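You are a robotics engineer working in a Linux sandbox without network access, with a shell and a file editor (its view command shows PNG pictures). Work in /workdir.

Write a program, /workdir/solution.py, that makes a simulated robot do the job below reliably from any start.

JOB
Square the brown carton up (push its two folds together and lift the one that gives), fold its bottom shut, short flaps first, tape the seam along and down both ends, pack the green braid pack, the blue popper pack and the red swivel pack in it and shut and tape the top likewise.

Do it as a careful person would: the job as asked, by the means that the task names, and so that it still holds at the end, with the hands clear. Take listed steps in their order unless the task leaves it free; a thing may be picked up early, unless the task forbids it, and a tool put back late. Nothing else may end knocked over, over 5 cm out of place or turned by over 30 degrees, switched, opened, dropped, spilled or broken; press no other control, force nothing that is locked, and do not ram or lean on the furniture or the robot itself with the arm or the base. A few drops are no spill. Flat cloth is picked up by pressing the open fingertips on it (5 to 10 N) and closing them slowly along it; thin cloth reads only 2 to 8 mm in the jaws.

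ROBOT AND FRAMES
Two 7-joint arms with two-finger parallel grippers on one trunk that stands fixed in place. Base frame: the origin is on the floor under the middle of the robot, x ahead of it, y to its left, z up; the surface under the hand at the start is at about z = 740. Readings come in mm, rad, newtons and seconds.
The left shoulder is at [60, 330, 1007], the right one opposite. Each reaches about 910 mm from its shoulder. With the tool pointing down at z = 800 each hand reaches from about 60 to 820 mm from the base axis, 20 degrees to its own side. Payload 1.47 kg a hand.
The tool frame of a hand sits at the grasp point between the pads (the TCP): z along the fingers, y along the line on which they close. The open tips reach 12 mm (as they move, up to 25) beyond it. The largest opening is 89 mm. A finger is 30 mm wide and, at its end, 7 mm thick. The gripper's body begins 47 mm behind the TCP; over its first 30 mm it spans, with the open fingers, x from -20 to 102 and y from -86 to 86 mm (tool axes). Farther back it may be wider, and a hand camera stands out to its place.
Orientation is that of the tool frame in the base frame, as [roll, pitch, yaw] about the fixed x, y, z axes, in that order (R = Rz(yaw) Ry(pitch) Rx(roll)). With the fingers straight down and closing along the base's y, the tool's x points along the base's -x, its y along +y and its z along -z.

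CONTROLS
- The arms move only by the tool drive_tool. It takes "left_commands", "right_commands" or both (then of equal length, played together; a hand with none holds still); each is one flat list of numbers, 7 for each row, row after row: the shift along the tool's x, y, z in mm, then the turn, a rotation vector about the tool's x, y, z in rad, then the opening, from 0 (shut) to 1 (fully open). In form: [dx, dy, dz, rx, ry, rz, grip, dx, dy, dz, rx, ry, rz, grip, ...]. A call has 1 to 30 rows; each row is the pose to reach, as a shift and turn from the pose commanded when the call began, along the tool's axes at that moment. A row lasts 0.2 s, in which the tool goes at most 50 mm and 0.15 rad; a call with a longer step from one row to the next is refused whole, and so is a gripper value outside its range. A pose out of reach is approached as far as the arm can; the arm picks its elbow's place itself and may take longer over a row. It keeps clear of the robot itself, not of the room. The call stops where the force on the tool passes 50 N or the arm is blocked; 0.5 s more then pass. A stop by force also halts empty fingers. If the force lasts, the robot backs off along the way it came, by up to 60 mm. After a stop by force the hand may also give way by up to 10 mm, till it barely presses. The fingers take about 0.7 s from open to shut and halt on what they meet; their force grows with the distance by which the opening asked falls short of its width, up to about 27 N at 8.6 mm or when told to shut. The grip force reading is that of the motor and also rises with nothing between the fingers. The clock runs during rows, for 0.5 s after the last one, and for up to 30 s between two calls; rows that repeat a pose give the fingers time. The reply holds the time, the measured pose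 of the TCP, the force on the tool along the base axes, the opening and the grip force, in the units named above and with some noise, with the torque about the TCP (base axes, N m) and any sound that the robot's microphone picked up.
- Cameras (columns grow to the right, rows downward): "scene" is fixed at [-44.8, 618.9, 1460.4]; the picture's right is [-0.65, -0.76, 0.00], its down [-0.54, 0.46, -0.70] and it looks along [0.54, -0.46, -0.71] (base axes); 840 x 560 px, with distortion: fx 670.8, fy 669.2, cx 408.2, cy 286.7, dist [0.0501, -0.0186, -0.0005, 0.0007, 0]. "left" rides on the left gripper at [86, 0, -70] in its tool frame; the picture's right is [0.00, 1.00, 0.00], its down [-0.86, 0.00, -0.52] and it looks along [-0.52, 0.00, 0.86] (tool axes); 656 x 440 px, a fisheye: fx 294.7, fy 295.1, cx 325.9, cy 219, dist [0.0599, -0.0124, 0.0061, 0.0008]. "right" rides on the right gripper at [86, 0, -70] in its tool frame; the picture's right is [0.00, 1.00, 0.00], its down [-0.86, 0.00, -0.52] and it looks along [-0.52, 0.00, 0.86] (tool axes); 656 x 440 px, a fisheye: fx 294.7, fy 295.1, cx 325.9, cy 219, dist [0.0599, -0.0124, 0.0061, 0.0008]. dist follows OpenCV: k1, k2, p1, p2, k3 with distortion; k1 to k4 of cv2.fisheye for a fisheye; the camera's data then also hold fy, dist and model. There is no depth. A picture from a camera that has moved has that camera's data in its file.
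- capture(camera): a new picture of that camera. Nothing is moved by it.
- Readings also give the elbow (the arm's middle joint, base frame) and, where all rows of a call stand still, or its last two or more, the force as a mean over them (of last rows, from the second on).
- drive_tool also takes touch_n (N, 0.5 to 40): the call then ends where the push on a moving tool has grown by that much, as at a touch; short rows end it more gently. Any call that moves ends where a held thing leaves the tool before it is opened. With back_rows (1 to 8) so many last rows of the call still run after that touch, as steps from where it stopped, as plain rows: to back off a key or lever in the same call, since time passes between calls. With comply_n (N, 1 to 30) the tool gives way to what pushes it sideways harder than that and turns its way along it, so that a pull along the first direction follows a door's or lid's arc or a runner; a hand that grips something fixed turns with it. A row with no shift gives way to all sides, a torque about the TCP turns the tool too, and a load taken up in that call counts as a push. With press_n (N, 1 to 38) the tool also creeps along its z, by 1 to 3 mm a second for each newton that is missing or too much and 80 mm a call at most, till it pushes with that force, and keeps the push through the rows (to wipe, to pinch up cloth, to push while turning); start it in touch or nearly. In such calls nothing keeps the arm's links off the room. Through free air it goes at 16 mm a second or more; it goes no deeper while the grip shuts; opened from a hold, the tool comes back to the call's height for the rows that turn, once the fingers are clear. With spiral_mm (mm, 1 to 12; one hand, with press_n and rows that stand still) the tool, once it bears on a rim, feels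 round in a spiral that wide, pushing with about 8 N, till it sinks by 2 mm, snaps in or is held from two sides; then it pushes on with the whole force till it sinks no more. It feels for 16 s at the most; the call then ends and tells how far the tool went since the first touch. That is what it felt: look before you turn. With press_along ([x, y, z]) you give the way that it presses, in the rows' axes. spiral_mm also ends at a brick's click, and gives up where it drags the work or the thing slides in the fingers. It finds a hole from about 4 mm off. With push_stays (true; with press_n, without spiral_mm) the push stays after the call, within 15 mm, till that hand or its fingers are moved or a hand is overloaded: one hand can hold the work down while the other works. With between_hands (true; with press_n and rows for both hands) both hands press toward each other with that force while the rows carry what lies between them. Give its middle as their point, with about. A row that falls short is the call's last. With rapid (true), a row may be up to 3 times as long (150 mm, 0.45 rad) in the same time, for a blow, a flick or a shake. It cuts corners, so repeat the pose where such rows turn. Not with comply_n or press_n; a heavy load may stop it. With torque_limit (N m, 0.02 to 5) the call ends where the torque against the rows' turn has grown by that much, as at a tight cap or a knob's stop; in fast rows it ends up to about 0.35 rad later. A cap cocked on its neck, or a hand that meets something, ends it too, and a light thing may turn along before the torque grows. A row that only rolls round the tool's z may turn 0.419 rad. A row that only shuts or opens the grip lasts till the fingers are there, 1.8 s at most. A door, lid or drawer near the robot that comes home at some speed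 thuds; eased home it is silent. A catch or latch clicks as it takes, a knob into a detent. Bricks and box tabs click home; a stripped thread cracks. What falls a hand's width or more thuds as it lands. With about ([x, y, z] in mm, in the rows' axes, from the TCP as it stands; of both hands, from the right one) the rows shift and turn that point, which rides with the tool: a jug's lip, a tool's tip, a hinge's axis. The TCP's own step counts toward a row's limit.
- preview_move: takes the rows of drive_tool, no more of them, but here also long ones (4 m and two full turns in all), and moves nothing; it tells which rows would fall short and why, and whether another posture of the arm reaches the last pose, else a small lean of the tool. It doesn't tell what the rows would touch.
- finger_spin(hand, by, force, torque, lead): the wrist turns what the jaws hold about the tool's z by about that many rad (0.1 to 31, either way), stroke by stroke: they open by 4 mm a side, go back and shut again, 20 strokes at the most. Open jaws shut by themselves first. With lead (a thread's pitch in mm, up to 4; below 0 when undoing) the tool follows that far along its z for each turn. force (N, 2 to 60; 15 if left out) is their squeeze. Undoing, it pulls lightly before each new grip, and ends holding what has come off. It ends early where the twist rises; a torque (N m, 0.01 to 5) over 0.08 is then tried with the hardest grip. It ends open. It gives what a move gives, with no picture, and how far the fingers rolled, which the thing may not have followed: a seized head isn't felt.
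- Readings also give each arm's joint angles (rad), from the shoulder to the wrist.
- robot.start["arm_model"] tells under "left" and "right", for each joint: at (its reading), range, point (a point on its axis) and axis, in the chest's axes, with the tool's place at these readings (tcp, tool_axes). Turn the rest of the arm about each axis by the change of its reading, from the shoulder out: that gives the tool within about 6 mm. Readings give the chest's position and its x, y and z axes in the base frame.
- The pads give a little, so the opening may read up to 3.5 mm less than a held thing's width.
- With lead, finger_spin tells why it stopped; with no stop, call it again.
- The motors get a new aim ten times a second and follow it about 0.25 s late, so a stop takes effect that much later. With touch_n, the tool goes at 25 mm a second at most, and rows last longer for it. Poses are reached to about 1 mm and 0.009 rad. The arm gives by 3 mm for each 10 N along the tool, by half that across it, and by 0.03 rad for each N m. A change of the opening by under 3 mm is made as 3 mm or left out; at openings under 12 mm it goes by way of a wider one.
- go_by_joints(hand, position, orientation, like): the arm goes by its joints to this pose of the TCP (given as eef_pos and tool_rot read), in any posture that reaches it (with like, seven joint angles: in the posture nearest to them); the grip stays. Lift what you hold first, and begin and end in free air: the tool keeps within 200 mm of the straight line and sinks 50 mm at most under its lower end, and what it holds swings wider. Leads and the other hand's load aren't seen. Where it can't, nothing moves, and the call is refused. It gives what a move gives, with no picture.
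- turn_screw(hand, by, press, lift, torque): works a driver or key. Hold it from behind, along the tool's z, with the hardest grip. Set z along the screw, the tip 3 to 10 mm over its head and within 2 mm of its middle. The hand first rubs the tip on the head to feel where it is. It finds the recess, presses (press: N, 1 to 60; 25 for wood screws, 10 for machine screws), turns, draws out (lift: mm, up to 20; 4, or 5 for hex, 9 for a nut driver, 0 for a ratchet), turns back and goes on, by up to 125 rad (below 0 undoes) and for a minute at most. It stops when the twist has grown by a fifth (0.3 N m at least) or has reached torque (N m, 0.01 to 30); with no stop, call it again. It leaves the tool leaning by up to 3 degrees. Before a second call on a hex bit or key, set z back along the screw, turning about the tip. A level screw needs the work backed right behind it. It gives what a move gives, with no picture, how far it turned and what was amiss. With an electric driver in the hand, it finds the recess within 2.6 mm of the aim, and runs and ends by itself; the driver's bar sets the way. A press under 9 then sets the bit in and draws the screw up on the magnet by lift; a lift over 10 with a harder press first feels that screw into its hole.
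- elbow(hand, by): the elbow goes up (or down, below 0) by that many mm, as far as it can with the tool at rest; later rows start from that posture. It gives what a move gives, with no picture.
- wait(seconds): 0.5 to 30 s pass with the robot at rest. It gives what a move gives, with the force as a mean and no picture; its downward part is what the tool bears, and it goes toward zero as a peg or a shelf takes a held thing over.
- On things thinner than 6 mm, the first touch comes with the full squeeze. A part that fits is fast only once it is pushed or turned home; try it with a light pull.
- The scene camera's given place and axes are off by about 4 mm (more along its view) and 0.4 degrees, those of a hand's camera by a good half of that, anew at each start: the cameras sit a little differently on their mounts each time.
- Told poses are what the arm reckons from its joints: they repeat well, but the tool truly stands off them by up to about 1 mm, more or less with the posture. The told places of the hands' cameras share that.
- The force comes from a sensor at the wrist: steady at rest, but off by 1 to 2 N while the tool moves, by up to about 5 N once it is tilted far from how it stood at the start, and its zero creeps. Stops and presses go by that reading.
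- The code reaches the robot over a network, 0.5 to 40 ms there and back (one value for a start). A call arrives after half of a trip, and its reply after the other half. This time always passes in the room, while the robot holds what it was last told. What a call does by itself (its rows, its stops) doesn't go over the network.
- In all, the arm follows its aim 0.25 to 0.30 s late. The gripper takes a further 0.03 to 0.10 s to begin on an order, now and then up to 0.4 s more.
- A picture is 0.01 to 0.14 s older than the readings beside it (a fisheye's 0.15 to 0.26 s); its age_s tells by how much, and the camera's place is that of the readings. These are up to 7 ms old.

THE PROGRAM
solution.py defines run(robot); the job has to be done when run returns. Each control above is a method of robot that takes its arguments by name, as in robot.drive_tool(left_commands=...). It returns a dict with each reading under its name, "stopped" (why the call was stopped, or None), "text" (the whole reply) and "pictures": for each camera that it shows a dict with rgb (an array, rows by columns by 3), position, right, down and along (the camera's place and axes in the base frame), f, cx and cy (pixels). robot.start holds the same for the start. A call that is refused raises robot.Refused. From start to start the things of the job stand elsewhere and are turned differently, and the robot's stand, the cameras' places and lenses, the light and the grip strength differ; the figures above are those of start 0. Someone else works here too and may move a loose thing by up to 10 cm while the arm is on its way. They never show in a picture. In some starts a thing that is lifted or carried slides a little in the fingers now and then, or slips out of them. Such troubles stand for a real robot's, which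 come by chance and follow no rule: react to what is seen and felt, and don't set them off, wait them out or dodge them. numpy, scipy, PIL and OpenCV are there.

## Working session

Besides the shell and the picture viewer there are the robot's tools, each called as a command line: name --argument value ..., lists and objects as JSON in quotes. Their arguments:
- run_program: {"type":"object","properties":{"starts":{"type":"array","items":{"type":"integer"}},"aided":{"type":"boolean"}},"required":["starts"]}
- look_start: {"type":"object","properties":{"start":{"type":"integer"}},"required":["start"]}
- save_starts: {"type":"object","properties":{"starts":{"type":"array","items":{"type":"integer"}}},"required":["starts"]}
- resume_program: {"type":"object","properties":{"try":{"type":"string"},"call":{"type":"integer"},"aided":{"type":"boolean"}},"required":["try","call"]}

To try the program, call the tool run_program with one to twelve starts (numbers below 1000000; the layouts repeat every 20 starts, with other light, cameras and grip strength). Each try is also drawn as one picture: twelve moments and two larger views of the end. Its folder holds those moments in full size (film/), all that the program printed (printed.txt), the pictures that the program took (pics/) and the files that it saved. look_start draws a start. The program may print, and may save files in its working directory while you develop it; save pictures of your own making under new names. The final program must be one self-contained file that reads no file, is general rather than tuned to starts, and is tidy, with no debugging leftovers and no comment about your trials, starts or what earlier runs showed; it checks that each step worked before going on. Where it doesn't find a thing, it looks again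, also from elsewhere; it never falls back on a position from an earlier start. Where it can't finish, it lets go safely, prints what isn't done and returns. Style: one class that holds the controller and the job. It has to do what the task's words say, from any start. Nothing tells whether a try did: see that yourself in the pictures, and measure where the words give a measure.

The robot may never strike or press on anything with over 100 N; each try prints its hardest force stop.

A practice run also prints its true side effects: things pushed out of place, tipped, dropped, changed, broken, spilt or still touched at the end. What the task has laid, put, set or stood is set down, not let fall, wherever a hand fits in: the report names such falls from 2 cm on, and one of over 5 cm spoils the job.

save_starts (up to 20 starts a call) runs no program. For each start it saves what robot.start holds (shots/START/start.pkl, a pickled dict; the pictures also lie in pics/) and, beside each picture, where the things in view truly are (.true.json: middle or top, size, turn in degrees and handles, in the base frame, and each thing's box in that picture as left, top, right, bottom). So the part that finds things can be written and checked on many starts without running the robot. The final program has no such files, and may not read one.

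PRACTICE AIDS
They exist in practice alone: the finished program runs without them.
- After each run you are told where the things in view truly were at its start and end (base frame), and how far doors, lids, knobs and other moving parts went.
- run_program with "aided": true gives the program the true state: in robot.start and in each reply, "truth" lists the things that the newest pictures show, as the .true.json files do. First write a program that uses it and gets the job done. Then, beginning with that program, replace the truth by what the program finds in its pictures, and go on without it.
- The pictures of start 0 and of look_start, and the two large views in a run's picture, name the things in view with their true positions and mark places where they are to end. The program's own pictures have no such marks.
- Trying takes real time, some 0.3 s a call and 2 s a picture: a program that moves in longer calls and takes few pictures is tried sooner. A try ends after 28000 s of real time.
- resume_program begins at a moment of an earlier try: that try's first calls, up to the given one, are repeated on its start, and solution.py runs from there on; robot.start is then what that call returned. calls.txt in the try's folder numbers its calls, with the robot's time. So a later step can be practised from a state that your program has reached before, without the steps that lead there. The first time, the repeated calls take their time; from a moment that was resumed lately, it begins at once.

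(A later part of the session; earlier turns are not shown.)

View /workdir/tmp/a.png

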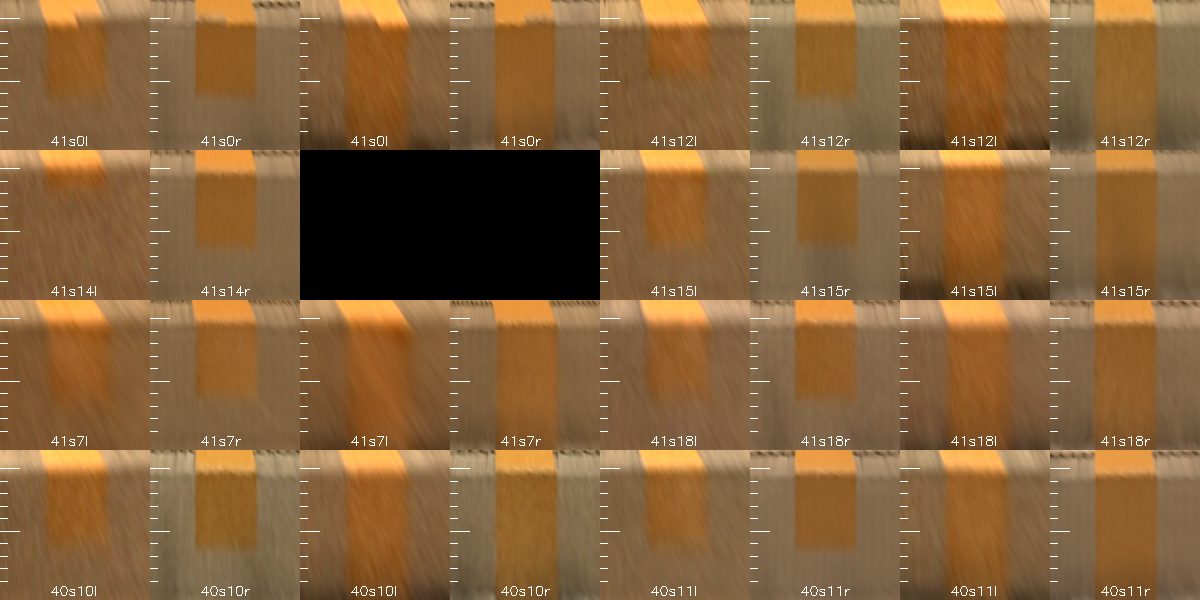

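```bash
cd /workdir/src; wc -l *.py; cat a_head.py
```

```text
  214 a_head.py
  213 b_motion.py
  103 c_arms.py
  342 d_vision.py
  250 e_job.py
  256 f_tape.py
   53 g_run.py
   16 mk.py
    4 y_final.py
  193 z_dev.py
 1644 total
"""Squares a flat carton, shuts and tapes its bottom, packs three packs in it, shuts and tapes its top.

Lengths are in mm and angles in degrees; poses are 4 x 4 matrices in the base frame.
"""
import itertools
import time
from collections import namedtuple
from contextlib import suppress

import cv2
import numpy as np
from scipy.optimize import least_squares
from scipy.spatial.transform import Rotation

X, Y, Z = np.eye(3)
HANDS = ('left', 'right')
SIDE = {'left': 1, 'right': -1}
OTHER = {'left': 'right', 'right': 'left'}
TABLE = 740.
KNEE, LEAST_SUPPORT, LEAST_CONTRAST = 3., .05, .12
MOUNT_ERROR = np.array([2.5, 2.5, 5, .3, .3, .3])      # how far a hand's camera may be off, in shifts and turns
inv = np.linalg.inv
norm = np.linalg.norm


def sin(angle):
    return np.sin(np.radians(angle))


def cos(angle):
    return np.cos(np.radians(angle))


def unit(v):
    return np.asarray(v, float) / norm(v)


def wrap(angle, period=360):
    return (angle + period / 2) % period - period / 2


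def rot(axis, angle):
    return Rotation.from_rotvec(unit(axis) * np.radians(angle)).as_matrix()


def aim(z, x):
    """The orientation with this z axis and its x axis nearest to x."""
    z = unit(z)
    x = unit(x - z * np.dot(x, z))
    return np.column_stack([x, np.cross(z, x), z])


def pose(p, R=np.eye(3)):
    T = np.eye(4)
    T[:3, :3], T[:3, 3] = R, p
    return T


def small_poses(rows):
    """Poses from rows of three shifts and three turns."""
    rows = np.reshape(rows, (-1, 6))
    poses = np.tile(np.eye(4), (len(rows), 1, 1))
    poses[:, :3, :3], poses[:, :3, 3] = Rotation.from_rotvec(np.radians(rows[:, 3:])).as_matrix(), rows[:, :3]
    return poses


def flat_pose(x, y, yaw, z=TABLE):
    return pose([x, y, z], rot(Z, yaw))


def heading(T):
    return np.degrees(np.arctan2(T[1, 0], T[0, 0]))


def shift(v, T):
    return pose(v) @ T


def place(T, points):
    return np.asarray(points, float) @ T[:3, :3].T + T[:3, 3]


def touching(point, R, spot=(0, 0, 25)):
    """The pose that puts a spot of the tool (the tip of the shut fingers) on a point."""
    return pose(point - R @ spot, R)


def viewing(camera, target, up):
    """The pose in which the hand's camera looks from one point at another."""
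    R = aim(np.subtract(target, camera), up) @ aim([-.516, 0, .857], X).T
    return touching(camera, R, (86, 0, -70))


def blend(A, B, t):
    turn = Rotation.from_matrix(A[:3, :3].T @ B[:3, :3]).as_rotvec()
    return pose(A[:3, 3] + t * (B[:3, 3] - A[:3, 3]), A[:3, :3] @ Rotation.from_rotvec(t * turn).as_matrix())


def steps_between(A, B, step, turn):
    angle = np.degrees(Rotation.from_matrix(A[:3, :3].T @ B[:3, :3]).magnitude())
    return max(1, int(np.ceil(max(norm(B[:3, 3] - A[:3, 3]) / step, angle / turn) - 1e-6)))


def refine(way, step, turn):
    """The same way through poses that lie at most a step and a turn apart."""
    poses = [way[0]]
    for A, B in zip(way, way[1:]):
        n = steps_between(A, B, step, turn)
        poses += [blend(A, B, k / n) for k in range(1, n + 1)]
    return poses


def moved(A, B):
    """One measure of shift and turn on the table."""
    return norm((A - B)[:2, 3]) + 2 * abs(wrap(heading(A) - heading(B), 180))


def outline(T, size):
    """Points round the foot of a block."""
    corners = np.array([[1, 1, 0], [-1, 1, 0], [-1, -1, 0], [1, -1, 0]]) * size / 2
    return place(T, np.linspace(corners, np.roll(corners, 1, 0), 60).reshape(-1, 3))


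def carried(T, balls):
    return np.hstack([place(T, balls[:, :3]), balls[:, 3:]])


def gap(balls, others):
    """The least distance from each set of balls to other balls."""
    return (norm(balls[:, :, None, :3] - others[..., :3], axis=3) - balls[:, :, None, 3] - others[..., 3]).min((1, 2), initial=999)


UPRIGHT = aim(-Z, X)        # fingers down, camera toward x
NOTHING = np.zeros((0, 4))

# Balls (x, y, z, radius) that fill the gripper, in the tool frame.
GRIPPER_BALLS = np.array([[0, 0, -247, 50], [0, 0, -185, 42], [0, 0, -120, 48], [0, 28, -70, 32], [0, -28, -70, 32],
                          [90, 0, -82, 20], [-42, 0, -99, 22]], float)

# The mast between the arms, with its head.
MAST_BALLS = np.array([[-100, 0, z, 35] for z in range(800, 1500, 70)] + [[-80, 0, 1540, 60], [-10, 0, 1530, 60]], float)

# The flat carton: its two folds, from the middle of its lower long wall, and the angle of its end walls.
LEFT_FOLD, RIGHT_FOLD, FLAT = 120., -289., 2.
# The squared carton, from its middle: x across the seam, y along it, z toward the top.
HALF_WIDTH, HALF_LENGTH, HALF_HEIGHT = 88.3, 123.3, 52.3
SHORT_HINGE, SHORT_FLAP = np.array([0, 120., 46.5]), 85.
LONG_HINGE, LONG_FLAP = np.array([86., 0, 50.5]), 86.
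MIDDLE_HEIGHT = {0: 52.3, 90: 88., 180: 136., 270: 88.}     # over the table, by its roll about the seam's axis
TAPING_YAW = -30.

# The tape gun as it lies: x from the handle to the head, z up from its middle plane.
GUN_LEVEL, HANDLE_WIDTH = TABLE + 29, 24.
ROLLER, ROLLER_RADIUS = np.array([142., -50, 0]), 12.5
GUN_GRASP = pose([-52, -17, 3], aim([sin(42), 0, -cos(42)], X))
STEEP_GRASP = pose([-56, -17, 6], aim([sin(12), 0, -cos(12)], X))
GUN_BALLS = np.array([[142, -50, 0, 26], [100, -30, 0, 30], [36, 35, 0, 38], [36, -13, 0, 38], [60, 11, 0, 38], [12, 11, 0, 38], [-50, -17, 0, 20], [-95, -17, 0, 20],
                      [-138, -17, 0, 20]], float)

BOARD, BOARD_SIZE = TABLE + 14, (170, 280, 14)
PACKS = {'green': (85, 52, 30), 'blue': (135, 42, 32), 'red': (72, 48, 26)}
FINGER_ROOM, FLOOR = 21., 7.6
# A pack's berth: the hand's turn, lean and place in the carton, and how far the pack's middle lies ahead of the fingers.
Berth = namedtuple('Berth', 'turn lean x y ahead')
BERTHS = {'green': Berth(90, 0, 0, -54, -20), 'blue': Berth(0, 0, -24, 13, 22), 'red': Berth(-90, 15, 0, 53, -22)}


# A colour: weights of the logarithms of red, green and blue, their least sum, and how telling the colour is.
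COLOURS = {'brown': ((1, 0, -1), .25, 1), 'white': ((-1, 0, 1), -.3, 1), 'green': ((-.6, 1, -.4), .2, 2),
           'blue': ((-.6, -.4, 1), .3, 2), 'red': ((1, -1, 0), .6, 2)}
# Edges (two ends each) and faces (a corner and two sides each) of a colour.
Shape = namedtuple('Shape', 'edges faces colour')


def block(size, colour, at=(0, 0, 0)):
    """A block that stands on a point."""
    sides, corner = np.diag(size), np.subtract(at, [size[0] / 2, size[1] / 2, 0])
    edges, faces = [], []
    for k in range(3):
        a, b, c = np.roll(sides, k, 0)
        edges += [[corner + i * b + j * c, corner + a + i * b + j * c] for i in (0, 1) for j in (0, 1)]
        faces += [[corner + i * a, b, c] for i in (0, 1)]
    return Shape(edges, faces, colour)


def circle(x, y, z, radius, count=24):
    points = [[x + radius * cos(a), y + radius * sin(a), z] for a in np.linspace(0, 360, count + 1)]
    return list(zip(points, points[1:]))


def gun_shape():
    edges, faces, colour = block((128, 23, 20), 'red', (-89, -17, -8))
    rings = circle(36, 11, 24, 54.5) + circle(36, 11, 24, 37) + circle(36, 11, 30, 14, 12) + circle(142, -50, 25, 12, 8)
    return Shape(edges + rings, faces + [[[9, -16, 24], 54 * X, 54 * Y]], colour)


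def carton_shape(roll, wall, flaps):
    """The carton over the point of the table under its middle, by the angles of its walls and flaps."""
    across, along = 3.5 + 85 * sin(wall), np.array([0, 121.5 + 2 * sin(wall), 0])
    front = np.array([across, 85 * cos(wall), 0])
    walls = ((-front - along, front - along), (front + along, along - front), (along - front, -front - along), (front - along, front + along))
    edges, faces = [], []
    for k, (a, b) in enumerate(walls):
        run, height = unit(b - a), (SHORT_HINGE if k < 2 else LONG_HINGE)[2] * Z
        edges.append([a - 47 * Z, a + 47 * Z])
        faces.append([a - height, b - a, 2 * height])
        for end, angles in flaps.items():
            hinge = end * (height + 1.5 * sin(angles[k]) * Z)
            c, d = a + hinge + 3 * run, b + hinge - 3 * run
            flap = (85.5 + 2 * sin(angles[k])) * (end * Z * cos(angles[k]) + np.cross(Z, run) * sin(angles[k]))
            edges += [[c, d], [c, c + flap], [d, d + flap]] + [[c + flap, d + flap]] * int(angles[k] < 85)
            faces.append([c, d - c, flap])
    R, middle = rot(Y, roll), (across if roll % 180 else MIDDLE_HEIGHT[roll]) * Z
    return Shape(np.array(edges) @ R.T + middle, np.array(faces) @ R.T + [middle, 0 * Z, 0 * Z], 'brown')
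```

```bash
cd /workdir/src; cat b_motion.py
```

```text
class CartonPacker:
    """The controller of both arms and the job. A step that fails raises RuntimeError."""

    def __init__(self, robot):
        self.robot = robot
        self.state = dict(robot.start)
        self.arm_model = robot.start['arm_model']
        self.chest = np.array(robot.start['chest position'], float)
        self.aimed = {hand: self.at(hand) for hand in HANDS}
        self.grip = {hand: 1. for hand in HANDS}
        self.load = {hand: None for hand in HANDS}            # balls that fill what a hand holds
        self.mount = {hand: np.eye(4) for hand in HANDS}      # corrects the told pose of a hand's camera
        self.white = {}                                       # how a hand's camera shows white
        self.spot, self.back = None, (550, 150)               # where to work; where the free part of the table ends
        self.box = self.gun = self.board = None               # poses on the table
        self.roll, self.wall = 90, FLAT
        self.flaps = {end: np.zeros(4) for end in (-1, 1)}    # bottom and top: two short flaps, two long ones
        self.packs, self.size = {}, dict(PACKS)               # the packs still to be packed, and their sizes as they lie
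        self.taped = []
        self.gun_grasp, self.gun_home, self.taken_from = GUN_GRASP, None, {}
        self.attempt = 0                                      # at the present step; each looks from elsewhere

    # ------------------------------------------------------------------ readings and moves

    def call(self, control, **arguments):
        reply = getattr(self.robot, control)(**arguments)
        self.state.update(reply)
        return reply

    def at(self, hand):
        return pose(self.state[hand + '_eef_pos'], Rotation.from_euler('xyz', self.state[hand + '_tool_rot']).as_matrix())

    def joints(self, hand):
        return np.array(self.state[hand + '_joint angles'], float)

    def force(self, hand):
        return np.array(self.state[hand + '_ft_force'], float)

    def row(self, hand, T):
        T = inv(self.aimed[hand]) @ T
        return [*T[:3, 3].tolist(), *Rotation.from_matrix(T[:3, :3]).as_rotvec().tolist(), float(self.grip[hand])]

    def drive(self, ways, step=40, turn=8, rest=0, loose=False, **options):
        """Moves hands together, each through its poses; a loose move may fall short. Gives True if a touch ended it."""
        hands, rows = list(ways), []
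        ways = [[self.aimed[hand], *np.reshape(ways[hand], (-1, 4, 4))] for hand in hands]
        for legs in zip(*[zip(way, way[1:]) for way in ways]):
            n = max(steps_between(A, B, step, turn) for A, B in legs)
            rows += [[blend(A, B, k / n) for A, B in legs] for k in range(1, n + 1)]
        rows += rows[-1:] * rest
        while rows:
            commands = {hand + '_commands': [v for row in rows[:30] for v in self.row(hand, row[i])] for i, hand in enumerate(hands)}
            reply = self.call('drive_tool', **commands, **options)
            stop = reply['stopped'] or ('out of reach' if 'out of reach' in reply['text'] else '')
            if not stop:
                self.aimed.update(zip(hands, rows[:30][-1]))
                rows = rows[30:]
                continue
            self.aimed.update({hand: self.at(hand) for hand in hands})
            if 'as much as was asked' in reply['text']:
                return True
            if loose and stop == 'out of reach':
                break
            if 'left the tool' not in stop or any(self.load[hand] is not None and hand + ' hand' in stop for hand in hands):
                raise RuntimeError('a move was stopped: ' + stop)
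            nearest = np.argmin([norm(row[0][:3, 3] - self.aimed[hands[0]][:3, 3]) for row in rows[:30]])
            rows = rows[min(nearest + 1, len(rows) - 1):]
            return self.drive({hand: [row[i] for row in rows] for i, hand in enumerate(hands)}, step, turn, 0, loose, **options)
        return False

    def nudge(self, hand, by, **options):
        return self.drive({hand: shift(by, self.aimed[hand])}, **options)

    def set_grip(self, **openings):
        self.grip.update(openings)
        self.drive({hand: self.aimed[hand] for hand in openings}, rest=1)

    def pushing(self, hand, direction, zero):
        return (zero - self.force(hand)) @ direction

    def push(self, hand, direction, force, reach, zero=None, give=.6):
        """Goes on along a direction until the hand pushes with a force. Gives False if it meets nothing."""
        zero = self.force(hand) if zero is None else zero
        end = shift(reach * direction, self.aimed[hand])
        if self.pushing(hand, direction, zero) < 2:
            self.drive({hand: end}, step=2.5, touch_n=2.5)
        for _ in range(12):
            missing = force - self.pushing(hand, direction, zero)
            if abs(missing) < .8 + force / 20:
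                return True
            if (self.at(hand) - end)[:3, 3] @ direction > -.5 and missing > 0:
                return False
            self.nudge(hand, np.clip(give * missing, -6, 6) * direction, step=3, rest=1)
        return False

    def press(self, hand, force):
        """Presses down from where the hand is; the push stays till it moves again."""
        self.drive({hand: self.aimed[hand]}, rest=8, press_n=force, press_along=(-self.aimed[hand][2, :3]).tolist(), push_stays=True)

    def travel(self, hand, way, obstacles=NOTHING):
        """Brings a hand through free air to the start of a way, in a posture that suits the whole way."""
        around = self.arm_balls(OTHER[hand])
        others, self.aimed[hand] = np.vstack([around, obstacles]), self.at(hand)
        cost, passed = self.follow(hand, self.joints(hand)[None], [self.aimed[hand], way[0]], around)
        straight = max(cost[0], self.follow(hand, passed[:, -1], way, others)[0][0])
        if not (self.free(hand, passed, around)[0] and self.in_reach(hand, way)):
            straight = np.inf
        if straight > .9:
            costs, passed = self.postures(hand, way, others)
            targets = passed[:, 0]
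            for attempt in range(10):
                best = np.argmin(costs + .06 * np.abs(targets - self.joints(hand)).sum(1))
                if costs[best] > straight - .3:
                    break
                if costs[best] > 12 or attempt == 9:
                    raise RuntimeError(f'the {hand} arm finds no way')
                route = self.route(hand, targets[best], around, attempt)
                if route:
                    if self.swing(hand, route) and self.in_reach(hand, way):
                        break
                    straight = np.inf
                costs = costs + (np.abs(targets - targets[best]).max(1) < .4)
        self.drive({hand: way[0]})

    def in_reach(self, hand, way):
        rows = [v for T in way for v in self.row(hand, T)]
        return 'fall short' not in self.robot.preview_move(**{hand + '_commands': rows})['text']

    def swing(self, hand, route):
        """Goes through postures by the joints. Gives False if the robot refuses or picks another posture."""
        for posture in route:
            (p,), (R,) = self.forward(hand, posture[None])[:2]
            try:
                reply = self.call('go_by_joints', hand=hand, position=p.tolist(), like=posture.tolist(),
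                                  orientation=Rotation.from_matrix(R).as_euler('xyz').tolist())
            except self.robot.Refused:
                return False
            self.aimed[hand] = self.at(hand)
            if reply['stopped']:
                raise RuntimeError('a move was stopped: ' + reply['stopped'])
            if np.abs(self.joints(hand) - posture).max() > .4:
                return False
        return True

    def approach(self, plan, look, obstacles=NOTHING):
        """Brings the hands to the start of their planned ways and looks again, until the thing has stayed where it was."""
        for _ in range(4):
            for hand, way in plan().items():
                self.travel(hand, way, obstacles)
            if look() < 12:
                return plan()
        raise RuntimeError('a thing is not where it was seen')

    def grasp(self, hand, plan, look, width):
        """Follows a thing down to the second pose of the planned way and shuts the fingers on it. Gives the way."""
        for _ in range(4):
            way = self.approach(plan, look)[hand]
            self.drive({hand: shift(35 * Z, way[1])})
            if look() < 12:
                break
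            self.drive({hand: way[0]})
        else:
            raise RuntimeError('a thing is not where it was seen')
        way = plan()[hand]
        self.drive({hand: shift(30 * Z, way[1])})
        if self.drive({hand: way[1]}, step=5, touch_n=7):
            raise RuntimeError('the fingers did not get round the thing')
        self.set_grip(**{hand: 0 if hand == 'left' else (width - 6) / 89})
        if abs(self.state[hand + '_opening'] - width + 1.5) > 3:
            raise RuntimeError('the thing is not in the fingers')
        self.taken_from[hand] = way[1]
        return way

    def put_back(self, hand):
        """Sets what a hand holds down where it was taken from."""
        self.travel(hand, [shift(260 * Z, self.taken_from[hand]), self.taken_from[hand]])
        if hand == 'left':
            self.check_gun()
        home = self.taken_from[hand]
        self.drive({hand: shift(14 * Z, home)}, step=25, rest=1)
        if not self.push(hand, -Z, 4, 30):
            raise RuntimeError('nothing was felt under the thing')
        self.load[hand] = None
        self.set_grip(**{hand: min(1, (self.state[hand + '_opening'] + 30) / 89)})
        self.nudge(hand, -40 * home[:3, 2], step=10)
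        self.nudge(hand, 150 * Z + 25 * home[:3, 2], loose=True)

    def drag(self, hand, on_top, by, look):
        """Presses the fingertips on a thing and draws it along; on_top gives the hand's pose for that."""
        def plan():
            return {hand: [shift(v, on_top()) for v in (175 * Z, 15 * Z, by + 15 * Z, by + 175 * Z)]}
        way = self.approach(plan, look)[hand]
        self.drive({hand: way[1]})
        if not self.push(hand, -Z, 9, 25):
            raise RuntimeError('a thing was not felt under the fingers')
        self.nudge(hand, by, step=5)
        self.drive({hand: way[2:]}, step=20)
        look()

    def back_off(self):
        """Lifts the hands clear after a failure, with what they still hold."""
        self.call('wait', seconds=1)
        for hand in HANDS:
            self.aimed[hand], opening = self.at(hand), self.state[hand + '_opening']
            if opening < 89 * self.grip[hand] + 2:
                self.load[hand] = None
            elif self.load[hand] is None:
                self.set_grip(**{hand: min(1, (opening + 8) / 89)})
        for lift, backward in ((12, 1), (300, 0)):
            self.drive({hand: shift(np.clip(1080 - T[2, 3], 0, lift) * (Z - backward * T[:3, 2]), T) for hand, T in self.aimed.items()},
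                       step=lift / 20 + 3, loose=True)
```

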